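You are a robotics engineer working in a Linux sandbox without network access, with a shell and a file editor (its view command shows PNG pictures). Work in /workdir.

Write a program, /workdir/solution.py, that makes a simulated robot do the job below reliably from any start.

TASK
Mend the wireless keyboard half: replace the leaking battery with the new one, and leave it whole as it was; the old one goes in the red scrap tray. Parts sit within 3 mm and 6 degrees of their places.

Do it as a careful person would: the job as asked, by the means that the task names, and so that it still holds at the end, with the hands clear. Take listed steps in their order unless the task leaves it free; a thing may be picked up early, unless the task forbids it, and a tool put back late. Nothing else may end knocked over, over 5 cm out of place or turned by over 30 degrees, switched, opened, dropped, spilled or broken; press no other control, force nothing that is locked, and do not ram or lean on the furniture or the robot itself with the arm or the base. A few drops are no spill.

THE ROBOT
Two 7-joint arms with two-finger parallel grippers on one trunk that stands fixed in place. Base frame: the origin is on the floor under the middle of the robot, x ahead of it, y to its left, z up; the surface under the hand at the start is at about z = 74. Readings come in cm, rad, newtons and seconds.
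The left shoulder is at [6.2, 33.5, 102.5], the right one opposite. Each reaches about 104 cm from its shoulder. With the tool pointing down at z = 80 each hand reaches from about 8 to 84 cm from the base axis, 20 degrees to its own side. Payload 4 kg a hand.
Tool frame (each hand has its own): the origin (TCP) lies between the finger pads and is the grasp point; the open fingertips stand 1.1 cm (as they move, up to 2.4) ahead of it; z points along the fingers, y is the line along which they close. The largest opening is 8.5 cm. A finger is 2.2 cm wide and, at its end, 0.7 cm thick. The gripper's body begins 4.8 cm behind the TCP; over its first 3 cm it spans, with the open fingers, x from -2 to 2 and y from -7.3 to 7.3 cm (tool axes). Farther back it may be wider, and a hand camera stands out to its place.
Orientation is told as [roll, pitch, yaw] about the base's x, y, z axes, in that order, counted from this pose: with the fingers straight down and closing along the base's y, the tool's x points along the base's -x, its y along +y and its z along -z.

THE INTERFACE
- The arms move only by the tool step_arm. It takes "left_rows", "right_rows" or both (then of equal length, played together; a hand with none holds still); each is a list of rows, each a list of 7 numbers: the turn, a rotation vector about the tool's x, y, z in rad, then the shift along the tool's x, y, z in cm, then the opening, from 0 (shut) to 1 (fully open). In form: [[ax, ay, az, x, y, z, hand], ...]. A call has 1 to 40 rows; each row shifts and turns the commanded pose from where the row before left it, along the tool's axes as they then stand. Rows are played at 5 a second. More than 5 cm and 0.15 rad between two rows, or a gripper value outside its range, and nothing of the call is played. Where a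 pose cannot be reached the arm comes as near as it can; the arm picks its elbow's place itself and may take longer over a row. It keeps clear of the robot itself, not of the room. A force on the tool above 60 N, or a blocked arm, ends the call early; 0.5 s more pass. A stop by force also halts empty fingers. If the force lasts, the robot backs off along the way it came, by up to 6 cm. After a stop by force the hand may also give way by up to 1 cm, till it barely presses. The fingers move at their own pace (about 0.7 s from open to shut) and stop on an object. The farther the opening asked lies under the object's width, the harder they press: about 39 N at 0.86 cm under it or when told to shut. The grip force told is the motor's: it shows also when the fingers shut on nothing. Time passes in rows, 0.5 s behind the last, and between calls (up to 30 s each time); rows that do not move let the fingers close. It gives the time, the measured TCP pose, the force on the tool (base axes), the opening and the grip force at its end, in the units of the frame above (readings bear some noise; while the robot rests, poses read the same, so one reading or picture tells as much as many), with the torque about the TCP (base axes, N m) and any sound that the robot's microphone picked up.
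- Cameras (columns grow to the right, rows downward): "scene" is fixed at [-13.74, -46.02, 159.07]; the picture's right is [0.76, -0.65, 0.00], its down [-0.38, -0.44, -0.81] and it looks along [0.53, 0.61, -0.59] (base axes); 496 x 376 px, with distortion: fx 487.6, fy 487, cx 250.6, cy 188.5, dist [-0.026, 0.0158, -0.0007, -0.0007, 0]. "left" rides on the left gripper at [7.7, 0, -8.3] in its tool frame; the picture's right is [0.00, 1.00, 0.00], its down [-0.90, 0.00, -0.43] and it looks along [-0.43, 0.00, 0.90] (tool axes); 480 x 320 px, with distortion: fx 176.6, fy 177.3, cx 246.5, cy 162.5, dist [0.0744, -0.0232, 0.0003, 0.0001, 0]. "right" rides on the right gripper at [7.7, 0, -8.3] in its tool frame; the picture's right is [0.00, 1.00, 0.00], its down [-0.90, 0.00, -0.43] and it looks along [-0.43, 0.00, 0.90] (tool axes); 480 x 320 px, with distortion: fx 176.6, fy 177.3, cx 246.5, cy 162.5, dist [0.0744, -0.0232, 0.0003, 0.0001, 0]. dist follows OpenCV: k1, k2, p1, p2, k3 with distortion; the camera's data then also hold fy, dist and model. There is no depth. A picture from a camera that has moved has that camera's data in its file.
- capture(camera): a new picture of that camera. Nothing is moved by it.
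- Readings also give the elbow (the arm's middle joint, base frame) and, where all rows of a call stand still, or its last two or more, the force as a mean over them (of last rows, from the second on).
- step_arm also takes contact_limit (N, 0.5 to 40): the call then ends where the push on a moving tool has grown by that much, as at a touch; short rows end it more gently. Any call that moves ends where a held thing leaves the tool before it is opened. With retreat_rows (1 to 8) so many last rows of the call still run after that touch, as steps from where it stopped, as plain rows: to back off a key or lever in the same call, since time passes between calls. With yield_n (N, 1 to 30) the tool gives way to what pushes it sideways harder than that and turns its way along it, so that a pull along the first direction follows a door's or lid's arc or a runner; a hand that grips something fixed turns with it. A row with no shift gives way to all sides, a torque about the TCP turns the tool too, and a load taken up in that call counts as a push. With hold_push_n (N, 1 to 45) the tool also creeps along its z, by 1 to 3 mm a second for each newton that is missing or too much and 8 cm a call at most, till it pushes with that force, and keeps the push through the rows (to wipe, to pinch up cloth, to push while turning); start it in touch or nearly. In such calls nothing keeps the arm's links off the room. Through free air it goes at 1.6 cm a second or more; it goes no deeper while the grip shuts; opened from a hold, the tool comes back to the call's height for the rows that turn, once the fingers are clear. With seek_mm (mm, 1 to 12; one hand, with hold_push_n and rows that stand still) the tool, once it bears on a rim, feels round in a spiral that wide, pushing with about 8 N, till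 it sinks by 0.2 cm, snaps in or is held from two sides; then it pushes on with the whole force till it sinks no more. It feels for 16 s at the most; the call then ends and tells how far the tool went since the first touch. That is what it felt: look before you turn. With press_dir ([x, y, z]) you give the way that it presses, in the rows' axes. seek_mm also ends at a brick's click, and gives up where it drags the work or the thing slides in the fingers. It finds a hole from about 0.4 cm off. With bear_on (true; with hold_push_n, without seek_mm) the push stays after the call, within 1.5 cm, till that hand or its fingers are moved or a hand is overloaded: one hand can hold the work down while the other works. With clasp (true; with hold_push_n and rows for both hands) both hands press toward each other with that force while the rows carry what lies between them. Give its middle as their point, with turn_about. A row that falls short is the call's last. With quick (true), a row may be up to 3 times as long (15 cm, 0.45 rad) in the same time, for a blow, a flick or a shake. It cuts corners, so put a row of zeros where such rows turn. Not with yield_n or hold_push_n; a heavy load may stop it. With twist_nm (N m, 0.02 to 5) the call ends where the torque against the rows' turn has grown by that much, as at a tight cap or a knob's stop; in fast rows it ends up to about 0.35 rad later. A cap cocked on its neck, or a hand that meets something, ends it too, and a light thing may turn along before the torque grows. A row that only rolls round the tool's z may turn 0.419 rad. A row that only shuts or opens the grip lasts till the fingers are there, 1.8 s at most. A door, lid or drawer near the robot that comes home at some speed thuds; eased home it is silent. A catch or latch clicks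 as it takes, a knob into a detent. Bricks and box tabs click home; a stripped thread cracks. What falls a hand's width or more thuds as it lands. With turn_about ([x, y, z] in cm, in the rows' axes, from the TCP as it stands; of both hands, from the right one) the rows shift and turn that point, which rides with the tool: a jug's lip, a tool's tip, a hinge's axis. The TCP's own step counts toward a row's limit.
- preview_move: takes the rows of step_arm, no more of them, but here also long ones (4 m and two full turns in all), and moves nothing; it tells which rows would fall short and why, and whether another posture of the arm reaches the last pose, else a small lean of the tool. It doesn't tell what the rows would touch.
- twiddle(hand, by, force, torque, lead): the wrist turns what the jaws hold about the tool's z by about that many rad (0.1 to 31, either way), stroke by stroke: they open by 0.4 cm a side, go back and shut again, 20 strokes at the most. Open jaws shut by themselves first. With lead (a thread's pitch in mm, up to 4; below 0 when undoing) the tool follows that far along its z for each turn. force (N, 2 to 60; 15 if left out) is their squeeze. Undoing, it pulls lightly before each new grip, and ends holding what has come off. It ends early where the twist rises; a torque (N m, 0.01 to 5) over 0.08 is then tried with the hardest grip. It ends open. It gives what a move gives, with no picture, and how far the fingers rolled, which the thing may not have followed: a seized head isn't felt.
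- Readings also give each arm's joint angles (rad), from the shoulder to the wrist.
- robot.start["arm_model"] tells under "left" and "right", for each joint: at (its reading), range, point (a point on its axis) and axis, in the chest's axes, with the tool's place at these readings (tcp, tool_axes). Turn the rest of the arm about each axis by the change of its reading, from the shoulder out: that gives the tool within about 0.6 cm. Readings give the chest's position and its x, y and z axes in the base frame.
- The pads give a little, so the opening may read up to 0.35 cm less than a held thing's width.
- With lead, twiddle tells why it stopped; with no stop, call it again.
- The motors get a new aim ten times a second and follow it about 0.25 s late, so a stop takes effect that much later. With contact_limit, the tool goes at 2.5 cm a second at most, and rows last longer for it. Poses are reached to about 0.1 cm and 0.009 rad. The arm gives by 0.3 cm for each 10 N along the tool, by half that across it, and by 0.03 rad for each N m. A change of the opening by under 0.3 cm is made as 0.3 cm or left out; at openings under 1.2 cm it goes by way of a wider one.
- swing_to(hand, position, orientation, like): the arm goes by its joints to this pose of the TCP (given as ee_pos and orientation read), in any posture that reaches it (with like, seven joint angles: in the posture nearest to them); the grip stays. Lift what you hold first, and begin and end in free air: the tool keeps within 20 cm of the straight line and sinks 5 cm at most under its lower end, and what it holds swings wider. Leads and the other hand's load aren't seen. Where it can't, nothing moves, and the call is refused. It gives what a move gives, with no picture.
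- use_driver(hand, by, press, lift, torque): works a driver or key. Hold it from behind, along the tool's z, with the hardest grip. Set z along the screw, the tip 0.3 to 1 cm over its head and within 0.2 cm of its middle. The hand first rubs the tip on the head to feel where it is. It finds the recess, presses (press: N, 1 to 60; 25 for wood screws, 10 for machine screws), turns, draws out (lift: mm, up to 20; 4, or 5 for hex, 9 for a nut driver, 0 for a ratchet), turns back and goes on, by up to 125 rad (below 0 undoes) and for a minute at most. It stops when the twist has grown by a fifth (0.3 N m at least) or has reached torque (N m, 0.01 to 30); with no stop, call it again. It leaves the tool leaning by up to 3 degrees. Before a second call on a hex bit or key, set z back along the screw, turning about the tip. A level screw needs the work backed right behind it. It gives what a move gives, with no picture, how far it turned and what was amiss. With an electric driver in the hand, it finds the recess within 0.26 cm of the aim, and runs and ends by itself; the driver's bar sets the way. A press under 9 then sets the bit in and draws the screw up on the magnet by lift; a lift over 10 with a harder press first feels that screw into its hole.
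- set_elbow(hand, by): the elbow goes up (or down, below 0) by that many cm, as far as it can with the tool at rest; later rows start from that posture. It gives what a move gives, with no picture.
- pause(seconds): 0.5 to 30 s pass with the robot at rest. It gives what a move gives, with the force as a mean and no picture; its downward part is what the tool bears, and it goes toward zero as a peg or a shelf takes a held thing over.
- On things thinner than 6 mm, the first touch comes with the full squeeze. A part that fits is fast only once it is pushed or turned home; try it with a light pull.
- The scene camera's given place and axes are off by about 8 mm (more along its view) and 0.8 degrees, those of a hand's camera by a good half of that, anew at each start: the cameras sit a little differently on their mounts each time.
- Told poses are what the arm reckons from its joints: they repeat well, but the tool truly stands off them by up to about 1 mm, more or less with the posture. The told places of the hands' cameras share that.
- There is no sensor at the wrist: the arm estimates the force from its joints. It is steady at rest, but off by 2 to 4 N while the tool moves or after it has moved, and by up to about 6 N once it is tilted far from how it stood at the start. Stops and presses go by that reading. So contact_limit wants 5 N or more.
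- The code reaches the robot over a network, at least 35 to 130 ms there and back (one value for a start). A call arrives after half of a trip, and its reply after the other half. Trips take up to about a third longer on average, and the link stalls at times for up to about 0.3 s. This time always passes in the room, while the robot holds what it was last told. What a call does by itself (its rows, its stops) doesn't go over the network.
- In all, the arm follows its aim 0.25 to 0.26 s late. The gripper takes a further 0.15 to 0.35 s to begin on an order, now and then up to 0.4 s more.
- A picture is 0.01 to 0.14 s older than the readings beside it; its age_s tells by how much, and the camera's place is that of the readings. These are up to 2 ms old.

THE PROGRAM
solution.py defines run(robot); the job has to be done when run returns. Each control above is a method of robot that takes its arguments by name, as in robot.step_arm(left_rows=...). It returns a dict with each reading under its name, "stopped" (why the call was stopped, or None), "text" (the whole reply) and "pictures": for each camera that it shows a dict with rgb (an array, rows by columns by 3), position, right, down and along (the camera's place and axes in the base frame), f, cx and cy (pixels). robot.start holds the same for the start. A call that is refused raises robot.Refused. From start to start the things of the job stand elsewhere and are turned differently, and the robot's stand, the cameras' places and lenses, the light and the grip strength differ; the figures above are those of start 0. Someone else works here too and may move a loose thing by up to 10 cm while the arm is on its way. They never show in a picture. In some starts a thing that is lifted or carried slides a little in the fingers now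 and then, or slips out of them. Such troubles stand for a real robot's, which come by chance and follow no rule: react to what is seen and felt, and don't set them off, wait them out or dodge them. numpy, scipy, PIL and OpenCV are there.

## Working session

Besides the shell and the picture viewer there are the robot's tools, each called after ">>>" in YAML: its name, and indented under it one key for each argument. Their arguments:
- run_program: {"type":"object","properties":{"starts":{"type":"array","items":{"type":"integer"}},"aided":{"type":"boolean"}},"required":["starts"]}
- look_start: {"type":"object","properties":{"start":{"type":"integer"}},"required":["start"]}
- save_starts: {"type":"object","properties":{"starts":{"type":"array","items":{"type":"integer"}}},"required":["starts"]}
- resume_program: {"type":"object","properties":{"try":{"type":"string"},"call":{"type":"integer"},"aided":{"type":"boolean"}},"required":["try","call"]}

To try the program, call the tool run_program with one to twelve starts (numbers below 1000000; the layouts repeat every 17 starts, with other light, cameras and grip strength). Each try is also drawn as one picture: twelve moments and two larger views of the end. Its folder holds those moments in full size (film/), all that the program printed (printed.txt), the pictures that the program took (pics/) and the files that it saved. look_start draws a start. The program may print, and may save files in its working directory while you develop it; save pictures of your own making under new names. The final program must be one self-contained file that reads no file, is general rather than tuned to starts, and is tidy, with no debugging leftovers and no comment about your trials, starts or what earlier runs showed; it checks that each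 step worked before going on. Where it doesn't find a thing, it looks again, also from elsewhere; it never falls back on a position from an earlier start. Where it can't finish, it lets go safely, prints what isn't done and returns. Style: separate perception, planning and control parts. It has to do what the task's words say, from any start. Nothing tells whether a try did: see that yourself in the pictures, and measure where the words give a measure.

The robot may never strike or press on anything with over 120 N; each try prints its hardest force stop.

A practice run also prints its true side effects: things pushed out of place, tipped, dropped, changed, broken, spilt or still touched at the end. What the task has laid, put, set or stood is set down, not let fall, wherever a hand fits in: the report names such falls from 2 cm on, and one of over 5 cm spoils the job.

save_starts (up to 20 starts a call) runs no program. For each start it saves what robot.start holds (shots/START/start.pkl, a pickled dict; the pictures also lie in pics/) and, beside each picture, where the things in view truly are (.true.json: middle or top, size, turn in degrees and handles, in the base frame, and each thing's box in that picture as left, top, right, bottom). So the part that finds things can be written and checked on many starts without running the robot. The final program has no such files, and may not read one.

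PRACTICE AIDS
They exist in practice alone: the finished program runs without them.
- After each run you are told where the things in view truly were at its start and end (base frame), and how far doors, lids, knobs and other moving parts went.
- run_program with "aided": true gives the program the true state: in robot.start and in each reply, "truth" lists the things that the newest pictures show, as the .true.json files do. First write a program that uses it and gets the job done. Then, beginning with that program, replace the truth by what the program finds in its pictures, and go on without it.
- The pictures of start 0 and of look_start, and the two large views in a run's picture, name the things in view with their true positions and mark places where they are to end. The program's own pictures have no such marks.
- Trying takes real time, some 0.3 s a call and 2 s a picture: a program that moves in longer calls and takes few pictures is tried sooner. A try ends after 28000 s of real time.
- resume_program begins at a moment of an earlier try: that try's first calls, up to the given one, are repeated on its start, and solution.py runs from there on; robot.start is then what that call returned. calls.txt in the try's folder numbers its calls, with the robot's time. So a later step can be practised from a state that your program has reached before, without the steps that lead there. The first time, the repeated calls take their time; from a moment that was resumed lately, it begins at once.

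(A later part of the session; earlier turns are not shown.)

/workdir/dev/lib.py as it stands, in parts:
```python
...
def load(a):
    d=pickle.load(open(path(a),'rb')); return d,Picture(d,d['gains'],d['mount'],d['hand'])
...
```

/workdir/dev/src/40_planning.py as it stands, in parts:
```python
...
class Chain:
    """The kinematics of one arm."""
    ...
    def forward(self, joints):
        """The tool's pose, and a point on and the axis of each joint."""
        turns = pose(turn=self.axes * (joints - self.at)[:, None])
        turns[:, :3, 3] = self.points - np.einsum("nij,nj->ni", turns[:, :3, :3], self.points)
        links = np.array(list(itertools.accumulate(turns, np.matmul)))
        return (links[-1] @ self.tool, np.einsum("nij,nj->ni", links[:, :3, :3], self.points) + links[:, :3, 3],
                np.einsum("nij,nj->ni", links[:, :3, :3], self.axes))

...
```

```bash
cd /workdir && cat dev/src/40_planning.py
```

```text
# =============================================================================
# Planning
# =============================================================================

ELBOW_SWIVEL = 0.55      # the elbow leans this far to the right, away from the wall
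WALL_MARGIN = 1.0
THING_MARGIN = 0.1
FINGER_GAP = 0.65        # between each pad and a part before the fingers shut
HOVER_HEIGHT = 6.0       # of the empty fingertips over the table
LEANS = np.radians([0, 12, -12, 24, -24, 35, -35, 45, -45])


class Chain:
    """The kinematics of one arm."""

    def __init__(self, start, hand):
        model = start["arm_model"][hand]
        chest = pose(start["chest position"])
        chest[:3, :3] = np.transpose(start["chest axes"])
        tool = pose(model["tcp"])
        tool[:3, :3] = np.transpose(model["tool_axes"])
        self.tool = chest @ tool
        self.at, self.limits = np.array(model["at"]), np.array(model["range"])
        self.points, self.axes = apply(chest, model["point"]), model["axis"] @ chest[:3, :3].T
        self.shoulder = self.points[1]
        self.wrist = apply(inv(self.tool), self.points[5])
        self.length = norm(self.points[3] - self.points[1]) + norm(self.points[5] - self.points[3])

    def forward(self, joints):
        """The tool's pose, and a point on and the axis of each joint."""
        turns = pose(turn=self.axes * (joints - self.at)[:, None])
        turns[:, :3, 3] = self.points - np.einsum("nij,nj->ni", turns[:, :3, :3], self.points)
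        links = np.array(list(itertools.accumulate(turns, np.matmul)))
        return (links[-1] @ self.tool, np.einsum("nij,nj->ni", links[:, :3, :3], self.points) + links[:, :3, 3],
                np.einsum("nij,nj->ni", links[:, :3, :3], self.axes))

    def posture(self, tool, seed):
        """Joint angles for a tool pose with the elbow leaning away from the wall, or None."""
        stretch = apply(tool, self.wrist) - self.shoulder
        if norm(stretch) > self.length:
            return None
        right = np.cross(stretch, UP)
        normal = Rotation.from_rotvec(ELBOW_SWIVEL * stretch / norm(stretch)).apply(right / norm(right))
        joints = np.array(seed, float)
        for _ in range(60):
            reached, points, axes = self.forward(joints)
            miss = np.r_[(tool - reached)[:3, 3] / 30, reached[:3, :3] @ offset(reached, tool)[3:],
                         (points[1] - points[3]) @ normal / 30]
            if joints[1] < -0.05:
                joints[:3] = joints[0] + np.pi, -joints[1], joints[2] + np.pi
                continue
            if norm(miss) < 2e-3:
                return wrapped(joints)
            slope = np.c_[np.cross(axes, reached[:3, 3] - points) / 30, axes,
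                          np.cross(axes, points[3] - points) @ normal / 30 * (np.arange(7) < 3)].T
            change = np.linalg.solve(slope.T @ slope + 1e-4 * np.eye(7), slope.T @ miss)
            joints += change * min(1, 0.4 / abs(change).max())
            joints[3] = max(joints[3], 0.2)
        return None

    def bearing(self, point):
        return np.arctan2(point[1] - self.shoulder[1], point[0] - self.shoulder[0])

    def facing(self, joints, goal):
        """This posture, turned about the first joint till the hand lies in the direction of a pose."""
        turn = self.bearing(goal[:3, 3]) - self.bearing(self.forward(joints)[0][:3, 3])
        return np.r_[joints[0] + turn * self.axes[0, 2], joints[1:]]

    def leeway(self, joints):
        """The least angle by which any joint stays inside its range."""
        return min((joints - self.limits[:, 0]).min(), (self.limits[:, 1] - joints).min())


class Grasp(NamedTuple):
    hold: np.ndarray         # the tool's pose in the part's axes
    span: float
    lean: float
    across: bool             # fingers at the long sides, the only way that fits the keyboard

    @property
    def opening(self):
        return min(self.span + 2 * FINGER_GAP, FULL_OPENING) if self.span else 0.0


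def grasp_at(span, height, quarter, lean):
    """Fingertips that come down to a height over a part's foot, leaning about the line they close along."""
    tips = pose((-min(abs(lean) * 2, 0.7) * np.sign(lean), 0, height + PAD_HALF_WIDTH * abs(np.sin(lean))), (0, lean, 0))
    hold = yawed(quarter * np.pi / 2) @ tips @ pose(fingertip(span) * UP) @ FINGERS_DOWN
    return Grasp(hold, span, abs(lean), quarter % 2 == 1)


def grasps(part):
    return [grasp_at(part.size[1 - quarter % 2], part.grip, quarter, lean) for lean in LEANS for quarter in range(4)]


def between(start, goal, turn, step):
    """Tool poses up to the goal, at most a step apart; turn is the whole change of yaw."""
    (lean, yaw), (last_lean, _) = lean_and_yaw(start @ FINGERS_DOWN), lean_and_yaw(goal @ FINGERS_DOWN)
    shift = (goal - start)[:3, 3]
    count = int(max(norm(shift) / step, (abs(turn) + norm(last_lean - lean)) / 0.14)) + 1
    return [pose(start[:3, 3] + share * shift, lean + share * (last_lean - lean)) @ yawed(yaw + share * turn) @ FINGERS_DOWN
            for share in np.arange(1, count + 1) / count]


def yaw_change(start, goal):
    return wrapped(lean_and_yaw(goal @ FINGERS_DOWN)[1] - lean_and_yaw(start @ FINGERS_DOWN)[1])


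def hand_room(bench, tool, width):
    """Distance of the hand and the wrist from the wall and the leaflets."""
    corners = np.vstack([block_points(box, np.inf) for box in finger_boxes(width) + wrist_boxes()])
    return bench.room(apply(tool, corners)).min()


def resting_pose(bench, chain, tool):
    """Where the idle hand waits: swung outward about its shoulder as far as there is room."""
    outward = np.sign(chain.shoulder[1])
    for angle in (0.9, 0.7, 0.5, 0.3):
        swung = pose(chain.shoulder, outward * angle * UP) @ pose(-chain.shoulder) @ tool
        if hand_room(bench, swung, FULL_OPENING) > 6:
            return swung
    return tool


class Planner:
    """Chooses views, grasps, places and routes for the working arm."""

    def __init__(self, world, arm):
        self.world, self.arm, self.chain = world, arm, arm.chain

    def finger_room(self, tool, widths, part):
        """Distance of the fingers from the table and from all things but this part."""
        points = apply(tool, np.vstack([block_points(box, 0.6) for width in widths for box in finger_boxes(width)]))
        points = points[points[:, 2] < self.world.bench.level + 7]
        gaps = [block_distance(box, apply(inv(place), points)).min(initial=9)
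                for place, boxes in self.world.solids(part) for box in boxes]
        return min(gaps + [(points[:, 2] - self.world.bench.level).min(initial=9)])

    def reaches(self, tool, leeway=0.3):
        joints = self.chain.posture(tool, self.arm.joints)
        return joints is not None and self.chain.leeway(joints) > leeway

    def allows(self, part, place, grasp, slack=0.0):
        """Whether the hand can hold a part so at this place, open there and rise from there."""
        tool = place @ grasp.hold
        return (hand_room(self.world.bench, tool, grasp.opening) > WALL_MARGIN - slack
                and self.finger_room(tool, (grasp.span + 0.3, grasp.opening), part) > THING_MARGIN - slack
                and all(self.reaches(each, 0.3 - slack / 3) for each in (tool, self.hover(tool))))

    def hover(self, tool):
        """The pose straight over this one at which the empty hand passes over everything."""
        tips = apply(tool, [(side * PAD_HALF_WIDTH, 0, fingertip(0)) for side in (-1, 1)])
        return raised(tool, self.world.bench.level + HOVER_HEIGHT - tips[:, 2].min())

    def carrying_height(self, part):
        """Height of a carried part's foot: just over the tallest of the other things."""
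        tops = [place[2, 3] + shape.size[2] for shape, place in self.world.places.items() if shape is not part]
        return max(tops) + 0.9

    def turn_to(self, goal):
        """The change of yaw to a pose, the way round that the last joint's range permits."""
        turn = yaw_change(self.arm.aim, goal)
        joints = self.chain.posture(goal, self.arm.joints)
        if joints is None:
            raise Setback("a pose is out of reach")
        roll = (joints[6] - self.arm.joints[6]) * np.sign(self.chain.forward(joints)[2][6, 2])
        return roll + wrapped(turn - roll)

    def route(self, goal, step):
        """Poses from the hand to a goal; it steps away from wall and leaflets where it needs room to turn."""
        bench, start, turn = self.world.bench, self.arm.aim, self.turn_to(goal)
        direct = between(start, goal, turn, step)
        room = [hand_room(bench, tool, self.arm.width) for tool in [start] + direct]
        if min(room) > min(room[0], room[-1], 2 * WALL_MARGIN) - 0.2:
            return direct

        def in_the_open(tool):
            spot = np.minimum(apply(inv(bench.frame), tool[:3, 3]), (bench.depth - 6, -13, np.inf))
            return pose(apply(bench.frame, spot) - tool[:3, 3]) @ tool

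        first, second = in_the_open(start), in_the_open(goal)
        return between(start, first, 0, step) + between(first, second, turn, step) + between(second, goal, 0, step)

    def view(self, point, height, turn, least_lean=0.0):
        """A pose from which the hand camera sees a point; turn is from the middle of the wrist's range."""
        for lean in least_lean + np.array([0, 0.2, -0.2, 0.4, -0.4, -0.6, 0.6, -0.8]):
            tool = (pose(point, self.chain.bearing(point) * UP) @ pose(turn=(0, -lean, 0))
                    @ yawed(np.pi + turn) @ pose((2.5, 0, height)) @ FINGERS_DOWN)
            if hand_room(self.world.bench, tool, FULL_OPENING) > 3 and self.reaches(tool):
                return tool
        return None

    def first_swings(self):
        """Postures by which the arm comes out from the wall and to a first view over the bench."""
        bench, chain = self.world.bench, self.chain
        view = self.view(bench.over(0.75, 0), 22, -1.5)
        if view is None:
            raise Unfinished("the bench is out of reach")
        postures = [chain.facing(self.arm.joints, view), chain.posture(view, self.arm.joints)]
        if postures[0][1] < 0:
            # The shoulder is bent the other way; it changes over with the upper arm upright.
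            upright = np.mean(postures, axis=0)
            upright[[1, 4, 5]] = 0, 0, np.pi - upright[3]
            postures.insert(1, chain.facing(upright, view))
        sweep = np.linspace(postures[:-1], postures[1:], 15).reshape(-1, 7)
        if min(hand_room(bench, chain.forward(joints)[0], FULL_OPENING) for joints in sweep) < 2:
            raise Unfinished("the arm has no room over the bench")
        return postures

    def calibration_views(self):
        middle = self.world.places[KEYBOARD][:3, 3]
        views = (self.view(middle, 12.5, turn, lean) for turn, lean in ((-1.6, 0), (-0.5, 0.4), (0.5, 0), (1.6, 0.2)))
        return [view for view in views if view is not None]

    def search_views(self, shape):
        """Poses from which to look for a thing, those near its last place first."""
        bench = self.world.bench
        last = self.world.places[shape][:3, 3] if shape in self.world.places else bench.over(0.5, 0)
        spots = sorted((bench.over(along, 0) for along in (0.3, 0.55, 0.8, 1.05)), key=lambda spot: norm(spot - last))
        views = (self.view(spot, height, turn) for height, turns in ((19, (-1.5, 0.3)), (12, (1.6, -0.8)))
                 for spot in spots for turn in turns)
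        return (view for view in views if view is not None)

    def berths(self, part, host):
        """The poses at which a part is rightly in the keyboard or in the tray."""
        if host is KEYBOARD:
            return [self.world.seat(part)]
        if host is TRAY:
            return [self.world.places[TRAY] @ pose(TRAY_FLOOR * UP, quarter * np.pi / 2 * UP) for quarter in range(4)]
        return []

    def berth(self, part, host, grasp, slack=0.0):
        """The berth that this grasp can serve with the least turn, or None."""
        usable = [place for place in self.berths(part, host) if grasp.across and self.allows(part, place, grasp, slack)]
        return min(usable, key=lambda place: abs(self.turn_to(place @ grasp.hold)), default=None)

    def final_grasps(self, part, host):
        """The most upright grasps with which a part can be put into its host."""
        for _, alike in itertools.groupby(grasps(part), key=lambda grasp: grasp.lean):
            usable = [grasp for grasp in alike if self.berth(part, host, grasp) is not None]
            if usable:
                return usable
        raise Unfinished(f"the hand cannot get the {part.name} to the {host.name}")

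    def grasp(self, part, host):
        """How to take a part up, and whether it can go into its host so or needs another grip first."""
        place, bench = self.world.places[part], self.world.bench

        def cost(grasp):
            pads = apply(place @ grasp.hold, [(x, side * (grasp.opening / 2 + y), fingertip(grasp.span))
                                              for side in (-1, 1) for x in (-1, 0, 1) for y in (0, 0.7, 1.4)])
            unseen = np.mean(~bench.bare[bench.cells(pads)]) * (place[2, 3] < bench.level + 0.2)
            return grasp.lean + 0.1 * (not grasp.across) + unseen + 0.03 * abs(self.turn_to(place @ grasp.hold))

        choices = [(self.final_grasps(part, host), True, 0.0)] if host else []
        for candidates, final, slack in choices + [(grasps(part), False, 0.0), (grasps(part), False, 0.4)]:
            usable = [grasp for grasp in candidates if (grasp.across or part not in self.world.seated)
                      and self.allows(part, place, grasp, slack)]
            if usable:
                return min(usable, key=cost), final
        raise Setback(f"there is no room to grip the {part.name}")

    def press(self, part):
        """How to set the shut fingers on a part that lies on its seat."""
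        for lean in LEANS:
            usable = [grasp for grasp in (grasp_at(0.0, part.size[2], quarter, lean) for quarter in (1, 3))
                      if self.allows(part, self.world.seat(part), grasp)]
            if usable:
                return min(usable, key=lambda grasp: abs(self.turn_to(self.world.seat(part) @ grasp.hold)))
        raise Setback(f"there is no room to press on the {part.name}")

    def free_radius(self, part, spots):
        """How far bare mat reaches round each spot if this part is left out."""
        bench = self.world.bench
        free = bench.bare.copy()
        for shape, place in self.world.places.items():
            reach = np.array(shape.size[:2]) / 2 + (1.0 if shape in PARTS else 0.0)
            under = (abs(apply(inv(self.world.levelled(place)), bench.grid)[..., :2]) < reach).all(axis=-1)
            free &= ~under | (shape is part)
        radius = cv2.distanceTransform(np.uint8(free), cv2.DIST_L2, 5) * bench.PITCH
        return radius[bench.cells(spots)]

    def parking(self, part, grasp, host):
        """A free place on the mat from which the part can later go on to its host."""
        bench, now = self.world.bench, self.world.places[part]
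        local = np.array([(x, y, 0) for x in np.arange(5, bench.depth - 3.5) for y in np.arange(-CELL_WIDTH, -7)])
        spots = apply(bench.frame, local)
        spare = self.free_radius(part, spots) - self.parking_radius(part)
        cost = (norm(spots - now[:3, 3], axis=1) + norm(spots - self.berths(part, host)[0][:3, 3], axis=1)
                + 8 * np.maximum(1.5 - spare, 0) + 4 * np.maximum(8 - local[:, 0], 0))
        next_grasps = self.final_grasps(part, host)
        turns = sorted(np.radians(np.arange(-150, 181, 30)), key=abs)
        options = sorted(((cost[index] + 4 * abs(turn), index, turn) for index in np.flatnonzero(spare > 0)
                          for turn in turns))
        for _, index, turn in options[:600]:
            place = pose(spots[index], (lean_and_yaw(now)[1] + turn) * UP)
            if self.allows(part, place, grasp) and any(self.allows(part, place, later, -0.15) for later in next_grasps):
                return place
        raise Setback(f"there is no free place for the {part.name}")

    @staticmethod
    def parking_radius(part):
        return max(norm(part.size[:2]) / 2, part.size[0] / 2 + FINGER_GAP + 1.4)
```

```bash
cd /workdir && cat dev/src/50_control.py dev/src/60_job.py
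```

```text
# =============================================================================
# Control
# =============================================================================

TOUCH_FORCE = 6.0
CLICK_FORCE = 32.0       # the hardest push used to click a part home
COMPLIANCE = np.array([0.015, 0.015, 0.03])   # cm that the arm gives for each newton


class Dropped(Setback):
    """The held part left the fingers."""


class Arm:
    """Moves one arm, works its gripper and takes its pictures."""

    def __init__(self, robot, hand):
        self.robot, self.hand = robot, hand
        self.chain = Chain(robot.start, hand)
        self.gains = white_balance(robot.start["pictures"][hand]["rgb"])
        self.mount = np.eye(4)
        self.opening = FULL_OPENING
        self.clicked = False
        self._note(robot.start)

    def _note(self, reply, aim=None):
        """Take in a reply. Rows count from the commanded pose, so that is averaged over the landings."""
        self.tool = pose(reply[f"{self.hand}_ee_pos"],
                         Rotation.from_euler("xyz", reply[f"{self.hand}_orientation"]).as_rotvec()) @ FINGERS_DOWN
        self.joints = np.array(reply[f"{self.hand}_joint angles"])
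        self.width = reply[f"{self.hand}_width"]
        self.force = np.array(reply[f"{self.hand}_ft_force"])
        sounds = " ".join(line for line in reply["text"].splitlines() if "heard" in line)
        if "snap" in sounds or "pop" in sounds:
            self.clicked = sounds.rfind("snap") > sounds.rfind("pop")
        if aim is None or reply["stopped"] or not near(aim, self.tool, 0.18, 0.02):
            self.aim, self.landings = self.tool, 1
        else:
            self.landings = min(self.landings + 1, 5)
            error = offset(aim, self.tool) / self.landings
            self.aim = aim @ pose(error[:3], error[3:])
        if "left the tool" in (reply["stopped"] or ""):
            raise Dropped("a part slipped out of the fingers")
        return reply["stopped"]

    def _play(self, poses, **options):
        steps = [offset(before, after) for before, after in zip([self.aim] + poses, poses)]
        rows = [np.r_[step[3:], step[:3], self.opening / FULL_OPENING].tolist() for step in steps]
        return self._note(self.robot.step_arm(**{f"{self.hand}_rows": rows}, **options), poses[-1])

    def follow(self, poses):
        """Go along a route in short legs, and between them put the elbow back where it has drifted."""
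        for leg in np.array_split(poses, (len(poses) + 5) // 6):
            stopped = self._play(list(leg))
            if stopped:
                raise Setback(stopped)
            wanted = self.chain.posture(self.tool, self.joints)
            if wanted is not None:
                drift = self.chain.forward(wanted)[1][3] - self.chain.forward(self.joints)[1][3]
                if norm(drift) > 3 and abs(drift[2]) > 1:
                    self._note(self.robot.set_elbow(hand=self.hand, by=float(drift[2])), self.aim)

    def move(self, goal, step=1.0, guarded=True):
        """Go straight to a pose nearby. Returns whether the hand met something on the way."""
        step = max(step, norm((goal - self.aim)[:3, 3]) / 39)
        options = {"contact_limit": TOUCH_FORCE} if guarded else {}
        return bool(self._play(between(self.aim, goal, yaw_change(self.aim, goal), step), **options))

    def rise(self, by, step=1.0):
        self.move(raised(self.aim, by), step, guarded=False)

    def swing(self, joints):
        """Go to a posture through free air."""
        goal = self.chain.forward(joints)[0]
        orientation = Rotation.from_matrix((goal @ FINGERS_DOWN)[:3, :3]).as_euler("xyz")
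        stopped = self._note(self.robot.swing_to(hand=self.hand, position=goal[:3, 3].tolist(),
                                                 orientation=orientation.tolist(), like=joints.tolist()))
        if stopped:
            raise Setback(stopped)

    def set_opening(self, width):
        if width != self.opening:
            self.opening = width
            self._play([self.aim] * 3)

    def feel_in(self):
        """Feel round under a light push till the held part sinks into its seat."""
        rows = {f"{self.hand}_rows": [[0.0] * 7] * 3}
        self._note(self.robot.step_arm(**rows, hold_push_n=10, seek_mm=2, press_dir=(-self.tool[2, :3]).tolist()))

    def push_home(self, unloaded):
        """Push down a little harder each time till the part clicks; unloaded is the force read in free air."""
        for _ in range(9):
            if self.clicked or (self.force - unloaded)[2] > CLICK_FORCE:
                break
            self.move(raised(self.aim, -5 * COMPLIANCE[2]), guarded=False)

    def ease_off(self, unloaded):
        """Take nearly all the push off what the hand bears on."""
        load = self.force - unloaded
        if norm(load) > 4:
            self.move(pose(load * (1 - 2 / norm(load)) * COMPLIANCE) @ self.aim, guarded=False)

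    def look(self):
        data = self.robot.capture(camera=self.hand)["pictures"][self.hand]
        fingers = [box + np.float32([[-0.1], [0.1]]) for box in finger_boxes(self.width + 0.2)]
        return Picture(data, self.gains, self.mount, (self.tool, fingers))


# =============================================================================
# The job
# =============================================================================

ATTEMPTS = 10
IN_HAND = np.array([1, 1, 0.5, 0.03, 0.03, 0.05])   # how far a held part may be from where it was gripped

# What is to be done, the part, and where it goes (None: aside, on the mat).
STEPS = (("take the guard off", GUARD, None),
         ("take the controller board off", BOARD, None),
         ("put the leaking battery in the scrap tray", OLD_BATTERY, TRAY),
         ("put the new battery in", NEW_BATTERY, KEYBOARD),
         ("click the controller board back on", BOARD, KEYBOARD),
         ("click the guard back on", GUARD, KEYBOARD))


class Job:
    """Carries the steps out, checks each and takes it up again after a setback."""

    def __init__(self, robot):
        self.world = World(self.first_look(robot))
        middle = self.world.bench.over(0.55, 0)
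        self.arm, self.idle = sorted((Arm(robot, "left"), Arm(robot, "right")),
                                     key=lambda arm: norm(arm.chain.shoulder - middle))
        self.planner = Planner(self.world, self.arm)
        self.held = self.grasp = None
        self.final = False       # whether the present grasp can take the part all the way

    # ---- Looking ------------------------------------------------------------

    @staticmethod
    def first_look(robot):
        """A rough bench from the pictures of the start or, failing that, from new ones."""
        def bench(shots):
            return Bench([Picture(shot, white_balance(shot["rgb"])) for shot in shots], TOLD_LEVEL)

        try:
            return bench(robot.start["pictures"].values())
        except Setback:
            return bench(robot.capture(camera=name)["pictures"][name] for name in ("scene", "left", "right"))

    def get_ready(self):
        """Clear the idle arm away, calibrate the hand camera on the keyboard and survey the bench."""
        arm, world, bench = self.arm, self.world, self.world.bench
        self.idle.move(resting_pose(bench, self.idle.chain, self.idle.tool), step=4, guarded=False)
        for posture in self.planner.first_swings():
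            arm.swing(posture)
        for attempt in range(3):
            self.find(KEYBOARD)
            pictures, sightings = [], []
            overview = self.picture
            for view in self.planner.calibration_views():
                self.travel(view)
                if self.sees(KEYBOARD):
                    pictures.append(self.picture)
                    sightings.append(world.places[KEYBOARD])
            try:
                arm.mount, keyboard = calibrate(pictures, sightings)
                break
            except Setback:
                continue
        else:
            raise Unfinished("the hand camera could not be calibrated")
        pictures.append(overview)
        for picture in pictures:
            picture.mount = arm.mount
        world.bench = Bench(pictures, keyboard[2, 3])
        world.record(KEYBOARD, world.levelled(keyboard))
        for shape in (TRAY, NEW_BATTERY):
            if not any(world.locate(picture, shape) for picture in reversed(pictures)):
                self.find(shape)

    def sees(self, shape):
        """Take a picture, find a thing in it and check on the others."""
        self.picture = self.arm.look()
        if self.held:
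            self.measure_hold()
        found = shape is None or self.world.locate(self.picture, shape)
        self.world.review(self.picture, shape, self.held)
        return found

    def find(self, shape):
        """Look for a thing from here, then from other places."""
        if self.sees(shape):
            return
        for view in self.planner.search_views(shape):
            self.travel(view)
            if self.sees(shape):
                return
            if shape in PARTS:
                self.world.tumbled.add(shape)
        raise Unfinished(f"the {shape.name} is nowhere to be seen")

    def measure_hold(self):
        """See how the held part sits in the fingers now."""
        part, tool = self.held, self.arm.tool
        if self.arm.width < self.grasp.span - 0.7:
            raise Dropped(f"the {part.name} is not in the fingers")
        place = tool @ inv(self.grasp.hold)
        fitted, verdict = follow(self.picture, part, place, IN_HAND, [])
        if verdict:
            place = fitted
            self.grasp = self.grasp._replace(hold=inv(place) @ tool)
        self.world.places[part] = place

    # ---- Handling -----------------------------------------------------------

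    def travel(self, goal):
        """Rise clear of the things on the bench, then go to a pose that is clear of them too."""
        arm = self.arm
        if self.held:
            short = self.planner.carrying_height(self.held) - (arm.tool @ inv(self.grasp.hold))[2, 3]
        else:
            short = (self.planner.hover(arm.tool) - arm.tool)[2, 3]
        if short > 0.25:
            arm.rise(short)
        arm.follow(self.planner.route(goal, step=3))

    def pick(self, part, host):
        """Grip a part and lift it clear."""
        arm, world, planner = self.arm, self.world, self.planner
        landmark = KEYBOARD if part in world.seated else part
        for approach in range(5):
            grasp, final = planner.grasp(part, host)
            hover = planner.hover(world.places[part] @ grasp.hold)
            if approach and near(arm.tool, hover, 0.8, 0.1):
                break
            self.travel(hover)
            arm.set_opening(grasp.opening)
            self.find(landmark)
        else:
            raise Setback(f"the {part.name} does not stay where it is seen")

        seen = world.places[part]
        if arm.move(seen @ pose((part.size[2] - part.grip + 0.5) * UP) @ grasp.hold):
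            raise Setback(f"the hand met something over the {part.name}")
        if not self.sees(landmark) or not near(seen, world.places[part], 0.5, 0.15):
            raise Setback(f"the {part.name} has moved")
        goal = world.places[part] @ grasp.hold
        if arm.move(goal, step=0.3) and not near(arm.tool, goal, 0.25, 0.1):
            raise Setback(f"the fingers met something beside the {part.name}")
        arm.set_opening(0.0)
        if abs(arm.width - grasp.span) > 0.45:
            arm.set_opening(grasp.opening)
            raise Setback(f"the fingers did not shut on the {part.name}")

        self.held, self.final = part, final
        self.grasp = grasp._replace(hold=inv(world.places[part]) @ arm.tool)
        world.tumbled.discard(part)
        if part in world.seated:
            world.seated.remove(part)
        arm.rise(max(planner.carrying_height(part) - world.places[part][2, 3], 1.0), step=0.5)
        self.sees(None)

    def carry(self, host):
        """Bring the held part over its berth or, where this grasp cannot serve that, over free mat.

        Returns the place and the thing that it lies in.
        """
        part, world, planner = self.held, self.world, self.planner
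        for _ in range(5):
            place = planner.berth(part, host, self.grasp, slack=0.4) if self.final else None
            under = None if place is None else host
            if under is None:
                place = planner.parking(part, self.grasp, host or KEYBOARD)
            over = raised(place, planner.carrying_height(part) - place[2, 3]) @ self.grasp.hold
            self.travel(over)
            self.find(under)
            if under is None and planner.free_radius(part, place[:3, 3]) > planner.parking_radius(part) - 0.6:
                return place, None
            for berth in planner.berths(part, under):
                if near(berth, place, 0.6, 0.1) and near(self.arm.tool, over, 0.6, 0.1):
                    return berth, under
        raise Setback(f"the place for the {part.name} does not stay where it is seen")

    def put(self, host):
        """Set the held part down by touch and let go of it."""
        part, arm, world = self.held, self.arm, self.world
        place, under = self.carry(host)
        arm.clicked = False
        if arm.move(raised(place, 0.8) @ self.grasp.hold, step=0.4):
            self.sees(None)
            raise Setback(f"the {part.name} met something on its way down")
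        unloaded = arm.force
        if under is KEYBOARD:
            place = self.insert(unloaded)
        else:
            arm.move(raised(place, -0.5) @ self.grasp.hold, step=0.12)
        arm.ease_off(unloaded)
        self.let_go(place)
        if under is KEYBOARD:
            world.tumbled.add(part)

    def insert(self, unloaded):
        """Lower the held part from just over its seat into it, feeling for the way if it catches."""
        part, arm, world = self.held, self.arm, self.world

        def misfit():
            if not self.sees(KEYBOARD):
                raise Setback("the keyboard is not under the hand")
            apart = offset(world.seat(part), world.places[part])
            if norm(apart[:2]) > 0.5:
                raise Setback(f"the {part.name} is not over its seat")
            return apart

        misfit()
        for by_feel in (False, False, True, True):
            arm.move(raised(world.seat(part), 0.65) @ self.grasp.hold)
            arm.move(raised(world.seat(part), -0.5) @ self.grasp.hold, step=0.1)
            if by_feel:
                arm.feel_in()
                arm.ease_off(unloaded)
            if arm.clicked or misfit()[2] < 0.17 + 0.13 * part.clicks:
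                break
        else:
            raise Setback(f"the {part.name} did not go into its seat")
        if part.clicks:
            arm.push_home(unloaded)
        return world.seat(part)

    def let_go(self, place):
        part, self.held = self.held, None
        self.world.places[part] = place
        self.arm.set_opening(self.grasp.opening)
        self.arm.rise(part.size[2] - part.grip + 0.8)

    def press(self, part):
        """Click a part that lies on its seat home with the shut fingers."""
        arm = self.arm
        hold = self.planner.press(part).hold
        self.travel(self.planner.hover(self.world.seat(part) @ hold))
        self.find(KEYBOARD)
        goal = self.world.seat(part) @ hold
        self.travel(self.planner.hover(goal))
        arm.set_opening(0.0)
        unloaded = arm.force
        if arm.move(raised(goal, -0.5), step=0.15) and near(arm.tool, goal, 0.35, 0.1):
            arm.push_home(unloaded)
        arm.rise(2.5)
        arm.set_opening(part.size[0] + 2 * FINGER_GAP)

    def arrived(self, part, host):
        """Look whether a part that has left the hand is where it belongs, and fast if it has to click."""
        world = self.world
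        self.find(part)
        if host and not world.locate(self.picture, host):
            self.find(host)
        if not world.lies_in(part, host):
            return False
        if host is KEYBOARD:
            if part.clicks and not self.arm.clicked:
                self.press(part)
                return self.arm.clicked and self.arrived(part, host)
            world.seated.append(part)
            world.places[part] = world.seat(part)
        return True

    def bring(self, part, host):
        """Get a part into its host, or aside, whatever happens to it on the way."""
        trouble, self.grasp = None, None
        for _ in range(ATTEMPTS):
            try:
                if not self.held:
                    if self.grasp and self.arrived(part, host):
                        return
                    self.pick(part, host)
                self.put(host)
                trouble = f"the {part.name} did not end in its place"
            except Dropped as drop:
                trouble = drop
                self.note_drop()
            except Setback as setback:
                trouble = setback
        raise Unfinished(trouble)

    def note_drop(self):
        part, self.held = self.held, None
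        if part:
            self.world.tumbled.add(part)
            self.world.places[part] = self.world.levelled(self.arm.tool @ inv(self.grasp.hold))
        self.arm.clicked = False
        self.arm.rise(4)
        self.arm.set_opening(self.grasp.opening)

    def withdraw(self):
        """Set down whatever is still held and take the hand away."""
        arm = self.arm
        try:
            if self.held:
                self.final = False
                self.put(None)
        except (Setback, Unfinished):
            if self.held:
                arm.move(raised(arm.tool, self.world.bench.level - arm.tool[2, 3]), step=0.2)
                self.let_go(arm.tool @ inv(self.grasp.hold))
        arm.rise(max(self.world.bench.level + 16 - arm.tool[2, 3], 0), step=2)


def run(robot):
    job, remaining = None, list(STEPS)
    try:
        job = Job(robot)
        job.get_ready()
        while remaining:
            job.bring(*remaining[0][1:])
            remaining.pop(0)
        print("The battery is replaced and the keyboard is whole.")
    except (Setback, Unfinished, robot.Refused) as reason:
        print(f"Stopped: {reason}. Not done: {'; '.join(step[0] for step in remaining)}.")
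    if job:
        job.withdraw()
```

```bash
cd /workdir && cat dev/wrap.py dev/build.sh dev/ed.py dev/lib.py dev/v.py dev/w.py dev/t3.py
```

```text
# ---------------------------------------------------------------- dev wrapper
import pickle as _pk, sys as _sys, traceback as _tb, time as _time
np.set_printoptions(precision=2, suppress=True, linewidth=200)
_NAMES={'wireless keyboard half':KEYBOARD,'new battery':NEW_BATTERY,'red scrap tray':TRAY,'controller guard':GUARD,'controller board':BOARD,'leaking battery':OLD_BATTERY}
_SHORT={KEYBOARD:'kb',NEW_BATTERY:'new',TRAY:'tray',GUARD:'guard',BOARD:'board',OLD_BATTERY:'old',None:'-'}
class _S: pass
def _log(*a):
    _S.f.write(f'{_S.n:3d} {_S.t:5.0f} '+' '.join(str(x) for x in a)+'\n'); _S.f.flush()
def _tp(t): return pose([*t['centre'][:2],t['foot_top_z'][0]],np.radians(t['yaw'])*UP)
def _err(sh,place):
    if sh not in _S.truth: return np.r_[place[:3,3],np.degrees(lean_and_yaw(place)[0][:2]),np.degrees(lean_and_yaw(place)[1])]
    o=offset(_tp(_S.truth[sh]),place); o[5]=wrapped(o[5]*sh.symmetry)/sh.symmetry; o[3:]=np.degrees(o[3:]); return f"err {o} tilt {_S.truth[sh]['tilt']}"
class _Proxy:
    def __init__(s,r): s.r=r; s.start=r.start; s.Refused=r.Refused; s.note(r.start)
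    def note(s,rep):
        for t in rep.get('truth') or []:
            if isinstance(t,dict) and 'centre' in t and t['name'] in _NAMES:
                sh=_NAMES[t['name']]; o=_S.truth.get(sh)
                if o and _S.job and sh is not _S.job.held and norm(np.subtract(t['centre'],o['centre']))>0.45: _log('!! MOVED',_SHORT[sh],o['centre'],o['yaw'],'->',t['centre'],t['yaw'],t['tilt'])
                _S.truth[sh]=t
    def __getattr__(s,name):
        def call(**k):
            _S.n+=1; rep=getattr(s.r,name)(**k); s.note(rep); _S.t=rep.get('t',_S.t)
            if name=='capture': _S.data=rep['pictures'][k['camera']]; return rep
            h=k.get('hand') or ('left' if 'left_rows' in k else 'right')
            fr=[f.name for f in _tb.extract_stack()[:-1] if not f.name.startswith('_')][-3:]
            ex=[x[:120] for x in rep['text'].split('\n') if not x.startswith(('left_','right_','chest','t:','stopped','left joints allow','right joints allow'))]
            q=np.array(rep[h+'_joint angles'])
            _log('    ',name[:9],'/'.join(fr),rep[h+'_ee_pos'],round(np.degrees(rep[h+'_orientation'][2])),'F',rep[h+'_ft_force'],'w',rep[h+'_width'],'q5,7',q[[4,6]],(rep['stopped'] or '')[:70],ex or '')
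            return rep
        return call
def _hook(cls,name):
    def deco(f):
        old=getattr(cls,name)
        def _w(*a,**k): return f(old,*a,**k)
        setattr(cls,name,_w)
    return deco
@_hook(Arm,'look')
def _a(old,s):
    p=old(s); j=_S.job
    _pk.dump(dict(_S.data,gains=s.gains,mount=s.mount,hand=p.hand[0],width=s.width,truth={_SHORT[k]:v for k,v in _S.truth.items()},places={_SHORT[k]:v for k,v in j.world.places.items()},held=_SHORT[j.held],seated=[_SHORT[k] for k in j.world.seated],level=j.world.bench.level,frame=j.world.bench.frame,depth=j.world.bench.depth),open(f'p{_S.n:03d}.pkl','wb')); return p
@_hook(World,'locate')
def _b(old,s,p,sh,*a,**k):
    t=_time.process_time(); r=old(s,p,sh,*a,**k); _log('  see',_SHORT[sh],_err(sh,s.places[sh]) if r else 'NOT FOUND','loose'*(sh in s.tumbled),f'{_time.process_time()-t:.1f}s'); return r
@_hook(World,'lies_in')
def _c(old,s,part,host):
    r=old(s,part,host); _log('CHECK',_SHORT[part],_SHORT[host],r,offset(s.seat(part),s.places[part]) if host is KEYBOARD else '',offset(_tp(_S.truth[KEYBOARD])@pose((5.6,0,part.seat)),_tp(_S.truth[part])) if host is KEYBOARD and part in _S.truth else '',_S.job.arm.clicked); return r
@_hook(Job,'measure_hold')
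def _d(old,s):
    h=s.grasp.hold; old(s); o=offset(inv(h),inv(s.grasp.hold)); o[3:]=np.degrees(o[3:]); w=s.world
    m=offset(w.seat(s.held),w.places[s.held]); m[3:]=np.degrees(m[3:])
    _log('  hold' if abs(o).max()>1e-6 else '!! hold unmeasured',_SHORT[s.held],o,_err(s.held,w.places[s.held]) if _S.truth else '',f'seat {m}' if norm(m[:2])<1 else '','SLID'*int(norm(o[:3])>0.25))
@_hook(Job,'get_ready')
def _e(old,s):
    _S.job=s; old(s); b=s.world.bench; _log('READY',s.arm.hand,'mount',offset(np.eye(4),s.arm.mount)*[1,1,1,57,57,57],'level',round(b.level,2),b.frame[:2,3],round(np.degrees(lean_and_yaw(b.frame)[1]),1),round(b.depth,1),_err(KEYBOARD,s.world.places[KEYBOARD]))
@_hook(Job,'bring')
def _f(old,s,part,host):
    _log('STEP',_SHORT[part],_SHORT[host]); return old(s,part,host)
@_hook(Planner,'grasp')
def _g(old,s,part,host):
    g,f=old(s,part,host); _log('  grasp',_SHORT[part],'lean',round(np.degrees(g.lean)),'across',g.across,'final',f); return g,f
def _init(s,*a): Exception.__init__(s,*a); _log('!!',type(s).__name__,*a)
Setback.__init__=_init; Unfinished.__init__=_init
_run=run
def run(robot):
    _S.f=open('log.txt','w'); _S.n=0; _S.t=0; _S.truth={}; _S.job=None
    try: _run(_Proxy(robot))
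    except Exception: _log('!! CRASH',_tb.format_exc()[-1500:]); print('CRASH')
    _log('END cpu',round(_time.process_time()))
#!/bin/bash
cd /workdir; cat dev/src/*.py > solution.py; [ "$1" = final ] || cat dev/wrap.py $2 >> solution.py; python3 -c "import ast;ast.parse(open('solution.py').read())"; wc -l solution.py
def sub(f,*pairs):
    import glob
    f=glob.glob(f'/workdir/dev/src/{f}*')[0] if not f.endswith('.py') else f; s=open(f).read()
    for a,b in zip(pairs[::2],pairs[1::2]):
        if isinstance(a,tuple):
            i=s.index(a[0]); j=s.index(a[1],i); s=s[:i]+b+s[j:]
        else:
            assert s.count(a)==1,(s.count(a),a); s=s.replace(a,b)
    open(f,'w').write(s)
import pickle,json,time,glob,sys,os
exec(''.join(open(f).read() for f in sorted(glob.glob('/workdir/dev/src/*.py'))))
np.set_printoptions(precision=2,suppress=True,linewidth=200)
SH=dict(kb=KEYBOARD,new=NEW_BATTERY,tray=TRAY,guard=GUARD,board=BOARD,old=OLD_BATTERY)
PAL={MAT:(120,120,0),ORANGE:(0,140,255),RED:(0,0,220),BLUE:(255,60,0),PURPLE:(200,0,170),GREEN:(0,255,0),YELLOW:(0,255,255),LIGHT:(200,200,200),DARK:(20,20,20)}
def tp(t): return pose([*t['centre'][:2],t['foot_top_z'][0]],np.radians(t['yaw'])*UP)
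def path(a):
    if ':' not in a: return a
    r,n=a.split(':'); return sorted(glob.glob(f'/workdir/runs/{r}/p{int(n):03d}.pkl' if '_' in r else f'/workdir/runs/*_start{r}/p{int(n):03d}.pkl'))[-1]
def load(a):
    d=pickle.load(open(path(a),'rb')); return d,Picture(d,d['gains'],d['mount'],d['hand'])
def tile(p,c,r,size=380,labels=False,marks=()):
    if labels:
        im=np.zeros(p.colours.shape+(3,),np.uint8)
        for k,v in PAL.items(): im[p.colours==k]=v
    else: im=np.uint8(np.clip(p.rgb[:,:,::-1]/1.5,0,1)**.75*255)
    s=size/2/r; M=np.array([[s,0,size/2-s*c[0]],[0,s,size/2-s*c[1]]]); im=cv2.warpAffine(im,M,(size,size),flags=cv2.INTER_NEAREST if labels else cv2.INTER_CUBIC)
    for u in marks: cv2.circle(im,tuple(np.rint((M@[*u,1])*16).astype(int)),20,(0,255,0),-1,cv2.LINE_AA,4)
    return im
def save(ims,k=5):
    k=min(k,len(ims))
    while len(ims)%k: ims.append(ims[0]*0)
    cv2.imwrite('/workdir/dev/m.png',np.vstack([np.hstack(ims[i:i+k]) for i in range(0,len(ims),k)]))
exec(open('/workdir/dev/lib.py').read())
A=[];B=[]
for a in sys.argv[1:]:
    f,n=a.rsplit(':',1); d,p=load(f); sh=SH[n]
    P=d['places'][n] if n not in d['truth'] else tp(d['truth'][n])
    sol=[(v,SH[k].boxes) for k,v in d['places'].items() if k!=n and d['held']!=n]
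    F,v=follow(p,sh,P,IN_HAND,sol); print(a,v,offset(P,F)*[1,1,1,57,57,57])
    u=p.project(apply(F,np.vstack([block_points(b,99) for b in sh.boxes]))); c=(u.max(0)+u.min(0))/2; r=np.ptp(u,axis=0).max()*.62
    A.append(tile(p,c,r,marks=p.project(apply(F,sh.edges[:,:3])))); B.append(tile(p,c,r,labels=True))
save(A+B,len(A))
exec(open('/workdir/dev/lib.py').read())
A=[];B=[]
for a in sys.argv[1:]:
    d,p=load(a); A.append(np.ascontiguousarray(d['rgb'][:,:,::-1])); B.append(tile(p,(240,240),240,480,True)[:320])
save(A+B,len(A))
# search test: every thing with truth, in every picture
exec(open('/workdir/dev/lib.py').read())
from multiprocessing import Pool
import collections
class FB(Bench):
    def __init__(s,d): s.level=d['level']; s.frame=d['frame']; s.depth=d['depth']
def job(f):
    d,p=load(f); out=[]; b=FB(d)
    for n in sys.argv[1].split(','):
        t=d['truth'].get(n)
        if not t or n==d['held'] or t['foot_top_z'][0]>74.1: continue
        sh=SH[n]; sol=[(tp(v),SH[k].boxes) for k,v in d['truth'].items() if k!=n and not(n=='kb' and k in d['seated'])]
        vis=Window(p,sh,tp(t)[:3,3],norm(sh.size[:2])/2,sol); a,c=vis._paint(tp(t)[None]); share=(a>=0).sum()/max(1,c.sum())
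        P=search(p,sh,b,STANDING if n=='kb' else LYING,sol)
        if P is None: out.append((n,'miss' if share>.85 else 'hidden',f,None)); continue
        o=offset(tp(t),P); o[5]=wrapped(o[5]*sh.symmetry)/sh.symmetry
        out.append((n,'ok' if norm(o[:2])<(1.7 if np.allclose(d['mount'],np.eye(4)) else .6) and abs(o[5])<.15 else 'WRONG',f,(o,round(share,2))))
    return out
if __name__=='__main__':
    cv2.setNumThreads(1)
    F=[f for a in sys.argv[3:] for f in sorted(glob.glob(f'/workdir/runs/{a}/p*.pkl'))][::int(sys.argv[2])]
    R=sum(Pool(2).map(job,F),[]); print(sorted(collections.Counter(r[:2] for r in R).items()))
    for r in [r for r in R if r[1] in('miss','WRONG')][:25]: print(r[0],r[1],r[2][14:],r[3])
```

```bash
cd /workdir && ls runs/ | tail -30 && ls runs/014_start5 | head -80 && grep -E "READY|STEP|grasp|!!|END" runs/014_start5/log.txt | cut -c1-220
```

```text
002_start7
003_start7
004_start7
005_start7
006_start7
007_start7
008_start7
009_start7
010_start10
010_start11
010_start14
010_start16
010_start24
010_start28
010_start4
010_start41
011_start7
012_start7
013_start0
013_start1
013_start10
013_start11
013_start16
013_start2
013_start41
013_start5
014_start5
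calls.txt
film
film.png
log.txt
p004.pkl
p006.pkl
p009.pkl
p013.pkl
p017.pkl
p020.pkl
p022.pkl
p026.pkl
p028.pkl
p033.pkl
p037.pkl
p039.pkl
p043.pkl
p045.pkl
p050.pkl
p053.pkl
p055.pkl
p059.pkl
p062.pkl
p067.pkl
p072.pkl
p074.pkl
p078.pkl
pics
printed.txt
solution.py
 17    28 READY right mount [-0.6  -0.03 -0.37 -0.1  -0.41 -0.42] level 74.1 [87.6 16.4] -45.0 28.3 err [0.09 0.06 0.1  0.   0.   0.14] tilt 0
 17    28 STEP guard -
 17    28   grasp guard lean 0 across True final False
 20    34   grasp guard lean 0 across True final False
 33    53 STEP board -
 33    53   grasp board lean 0 across True final False
 37    60   grasp board lean 0 across True final False
 50    80 STEP old tray
 50    80   grasp old lean 0 across True final True
 53    83   grasp old lean 0 across True final True
 67   102 STEP new kb
 67   102   grasp new lean 35 across False final False
 72   110   grasp new lean 35 across False final False
 78   119 !! hold unmeasured new [ 0.  0.  0.  0.  0. -0.] err [-0.   -0.06  0.13 -0.07  0.07  0.3 ] tilt 0  
 78   119 !! Setback there is no free place for the new battery
 78   119 !! Setback there is no free place for the new battery
 78   119 !! Setback there is no free place for the new battery
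 78   119 !! Setback there is no free place for the new battery
 78   119 !! Setback there is no free place for the new battery
 78   119 !! Setback there is no free place for the new battery
 78   119 !! Setback there is no free place for the new battery
 78   119 !! Setback there is no free place for the new battery
 78   119 !! Setback there is no free place for the new battery
 78   119 !! Setback there is no free place for the new battery
 78   119 !! Unfinished there is no free place for the new battery
 78   119 !! Setback there is no free place for the new battery
 82   159 END cpu 115
```

View /workdir/runs/014_start5/film.png

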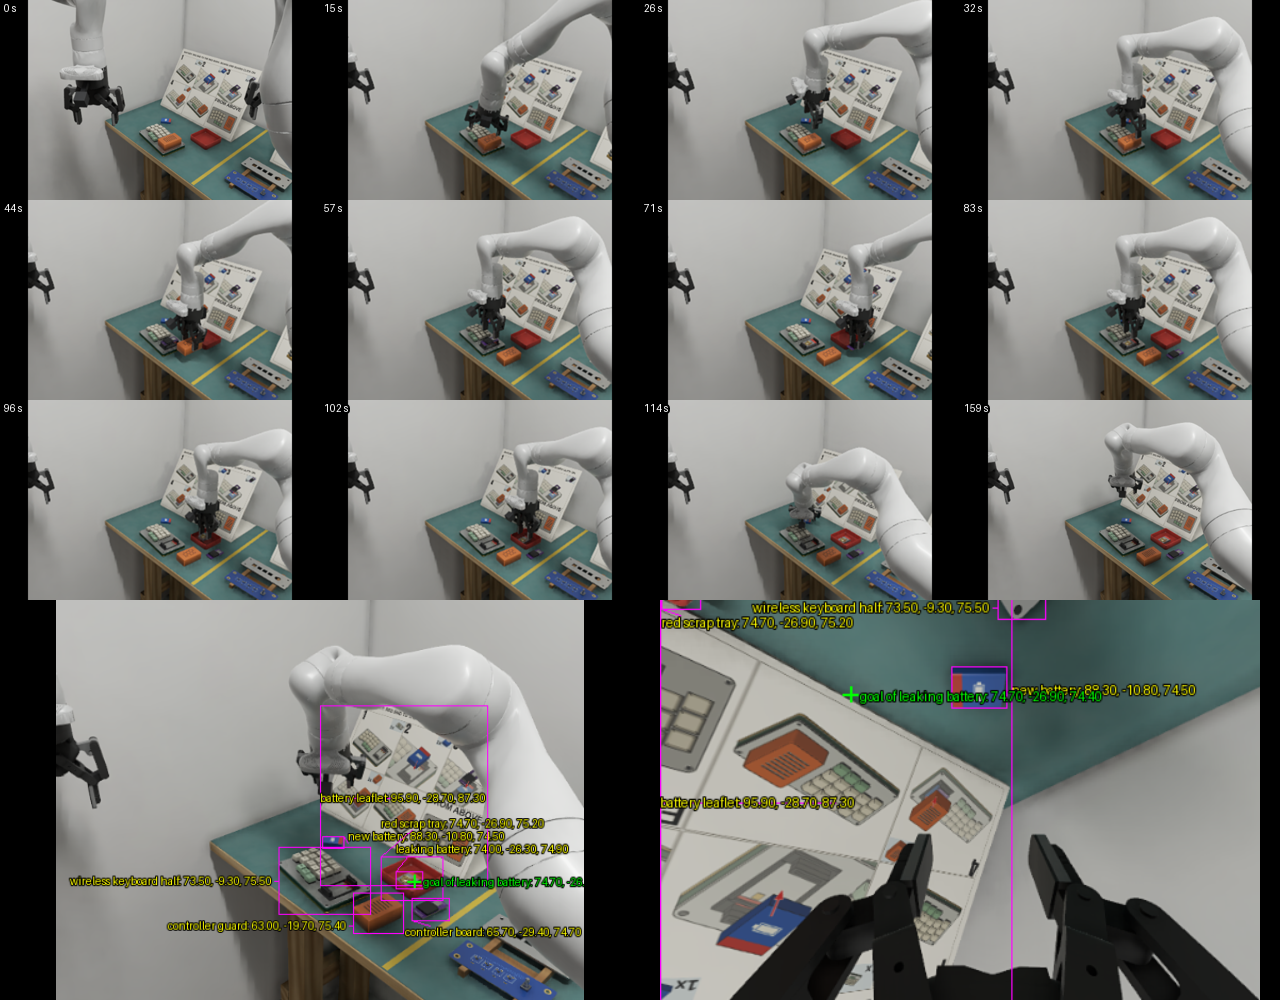

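```bash
cd /workdir && export OMP_NUM_THREADS=1 OPENBLAS_NUM_THREADS=1 && cat > /tmp/a.py <<'E'
exec(open('/workdir/dev/lib.py').read())
s=pickle.load(open('/workdir/shots/5/start.pkl','rb'))
for h in('left','right'):
    c=Chain(s,h); t,p,a=c.forward(np.zeros(7)); print(h,'\n',np.c_[p,a,c.limits],'\n',t,c.wrist,c.length)
print(open(glob.glob('/workdir/shots/5/pics/*scene*true.json')[0]).read()[:1500])
E
python3 /tmp/a.py; cat dev/t2.py
```

```text
left 
 [[  6.    33.    89.65   0.     0.    -1.    -3.05   3.05]
 [  6.    33.54 102.49  -0.     1.     0.    -2.2    2.2 ]
 [  6.    34.18 123.53  -0.    -0.     1.    -3.05   3.05]
 [  6.    33.54 144.57  -0.     1.     0.     0.03   2.53]
 [  5.99  32.9  165.41  -0.    -0.     1.    -3.05   3.05]
 [  5.99  32.88 176.    -0.     1.     0.    -2.04   2.04]
 [  5.99  32.87 192.75  -0.    -0.     1.    -3.05   3.05]] 
 [[ -1.     0.    -0.     5.99]
 [ -0.    -1.    -0.    32.87]
 [ -0.    -0.     1.   206.95]
 [  0.     0.     0.     1.  ]] [ -0.01   0.01 -30.95] 73.52126173542578
right 
 [[  6.   -33.    89.65   0.     0.     1.    -3.05   3.05]
 [  6.   -33.53 102.49  -0.     1.     0.    -2.2    2.2 ]
 [  6.   -34.17 123.53   0.    -0.    -1.    -3.05   3.05]
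 [  6.   -33.54 144.57  -0.     1.    -0.     0.03   2.53]
 [  6.01 -32.9  165.41  -0.    -0.    -1.    -3.05   3.05]
 [  6.01 -32.88 176.    -0.     1.    -0.    -2.04   2.04]
 [  6.01 -32.86 192.74  -0.    -0.    -1.    -3.05   3.05]] 
 [[ -1.     0.     0.     6.01]
 [ -0.    -1.     0.   -32.86]
 [  0.     0.     1.   206.95]
 [  0.     0.     0.     1.  ]] [  0.01  -0.01 -30.95] 73.52583881073296
{"time_s": 0.0, "things": [{"name": "wireless keyboard half", "centre": [73.5, -9.3, 75.5], "size": [17.6, 10.4, 3.1], "yaw": -143.0, "tilt": 0, "foot_top_z": [74.0, 77.1], "box": [209, 232, 295, 295]}, {"name": "new battery", "centre": [88.2, -10.7, 74.5], "size": [3.0, 4.4, 1.1], "yaw": 175.0, "tilt": 0, "foot_top_z": [74.0, 75.1], "box": [249, 222, 269, 233]}, {"name": "controller guard", "centre": [69.0, -12.7, 77.1], "size": [4.6, 7.8, 2.8], "yaw": -143.0, "tilt": 0, "foot_top_z": [75.7, 78.5], "box": [244, 250, 289, 284]}, {"name": "red scrap tray", "top": [74.7, -26.9, 74.4], "size": [8.2, 8.2], "yaw": 40.0}, {"name": "macro pad board", "centre": [49.4, -38.0, 76.4], "size": [15.6, 5.6, 2.1], "yaw": -134.0, "tilt": 0, "foot_top_z": [75.4, 77.5], "box": [368, 319, 471, 379]}, {"name": "board rest", "centre": [52.7, -41.4, 74.7], "size": [10.2, 17.0, 1.4], "yaw": -135.0, "tilt": 0, "foot_top_z": [74.0, 75.4], "box": [376, 302, 484, 379]}, {"name": "four-key switch plate", "centre": [56.0, -44.7, 75.7], "size": [15.6, 5.6, 0.5], "yaw": -136.0, "tilt": 0, "foot_top_z": [75.4, 75.9], "box": [400, 295, 497, 358]}, {"name": "macro pad base", "centre": [40.7, -58.3, 75.7], "size": [15.6, 5.6, 3.4], "yaw": -135.0, "tilt": 0, "foot_top_z": [74.0, 77.4]}, {"name": "macro pad leaflet", "centre": [55.3, -70.1, 87.3], "size": [42.0, 19.3, 26.5], "yaw": -135.0, "tilt": 0, "foot_top_z":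 [74.0, 100.5], "box": [454, 281, 502, 329]}, {"name": "red scrap tray", "centre": [74.7, -26.9, 75.
import pickle,json,time,glob,sys
exec(''.join(open(f).read() for f in sorted(glob.glob('/workdir/dev/src/*.py'))))
np.set_printoptions(precision=2,suppress=True,linewidth=200)
class Mock:
    def __init__(s,d): s.start=d; s.r=dict(d); s.ch={h:Chain(d,h) for h in('left','right')}
    def set(s,h,q):
        T=s.ch[h].forward(q)[0]; s.r[h+'_joint angles']=q; s.r[h+'_ee_pos']=T[:3,3]; s.r[h+'_orientation']=Rotation.from_matrix((T@FINGERS_DOWN)[:3,:3]).as_euler('xyz'); return s.r
    def step_arm(s,**k):
        h='left' if 'left_rows' in k else 'right'; q=np.array(s.r[h+'_joint angles']); T=s.ch[h].forward(q)[0]
        for r in k[h+'_rows']:
            T=T@pose(r[3:6],r[:3])
            for i in range(4):
                t,P,A=s.ch[h].forward(q); q=q+np.linalg.pinv(np.r_[np.cross(A,t[:3,3]-P).T/100,A.T])@np.r_[(T-t)[:3,3]/100,t[:3,:3]@offset(t,T)[3:]]
        0 and print(' ',h[0],T[:3,3].round(),round(s.ch[h].leeway(q),2),round(J.world.bench.room(P[3])),end='')
        return s.set(h,q)
    def swing_to(s,hand,like,**k):
        q=np.array(s.r[hand+'_joint angles']); F=[s.ch[hand].forward(q+(like-q)*u) for u in np.linspace(0,1,30)]; b=J.world.bench
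        p=np.array([f[0][:3,3] for f in F])
        print(' |','room',round(min(hand_room(b,f[0],8.5) for f in F),1),'elbow',round(min(b.room(f[1][3]) for f in F)),'z',p[:,2].min().round(),'dev',norm(p-np.linspace(p[0],p[-1],30),axis=1).max().round(),end='')
        return s.set(hand,np.array(like))
for s in range(17):
    d=pickle.load(open(f'shots/{s}/start.pkl','rb')); J=Job(Mock(d)); print(s,end='')
    J.idle.move(resting_pose(J.world.bench,J.idle.chain,J.idle.tool),step=4,guarded=False); [J.arm.swing(q) for q in J.planner.first_swings()]; print()
```

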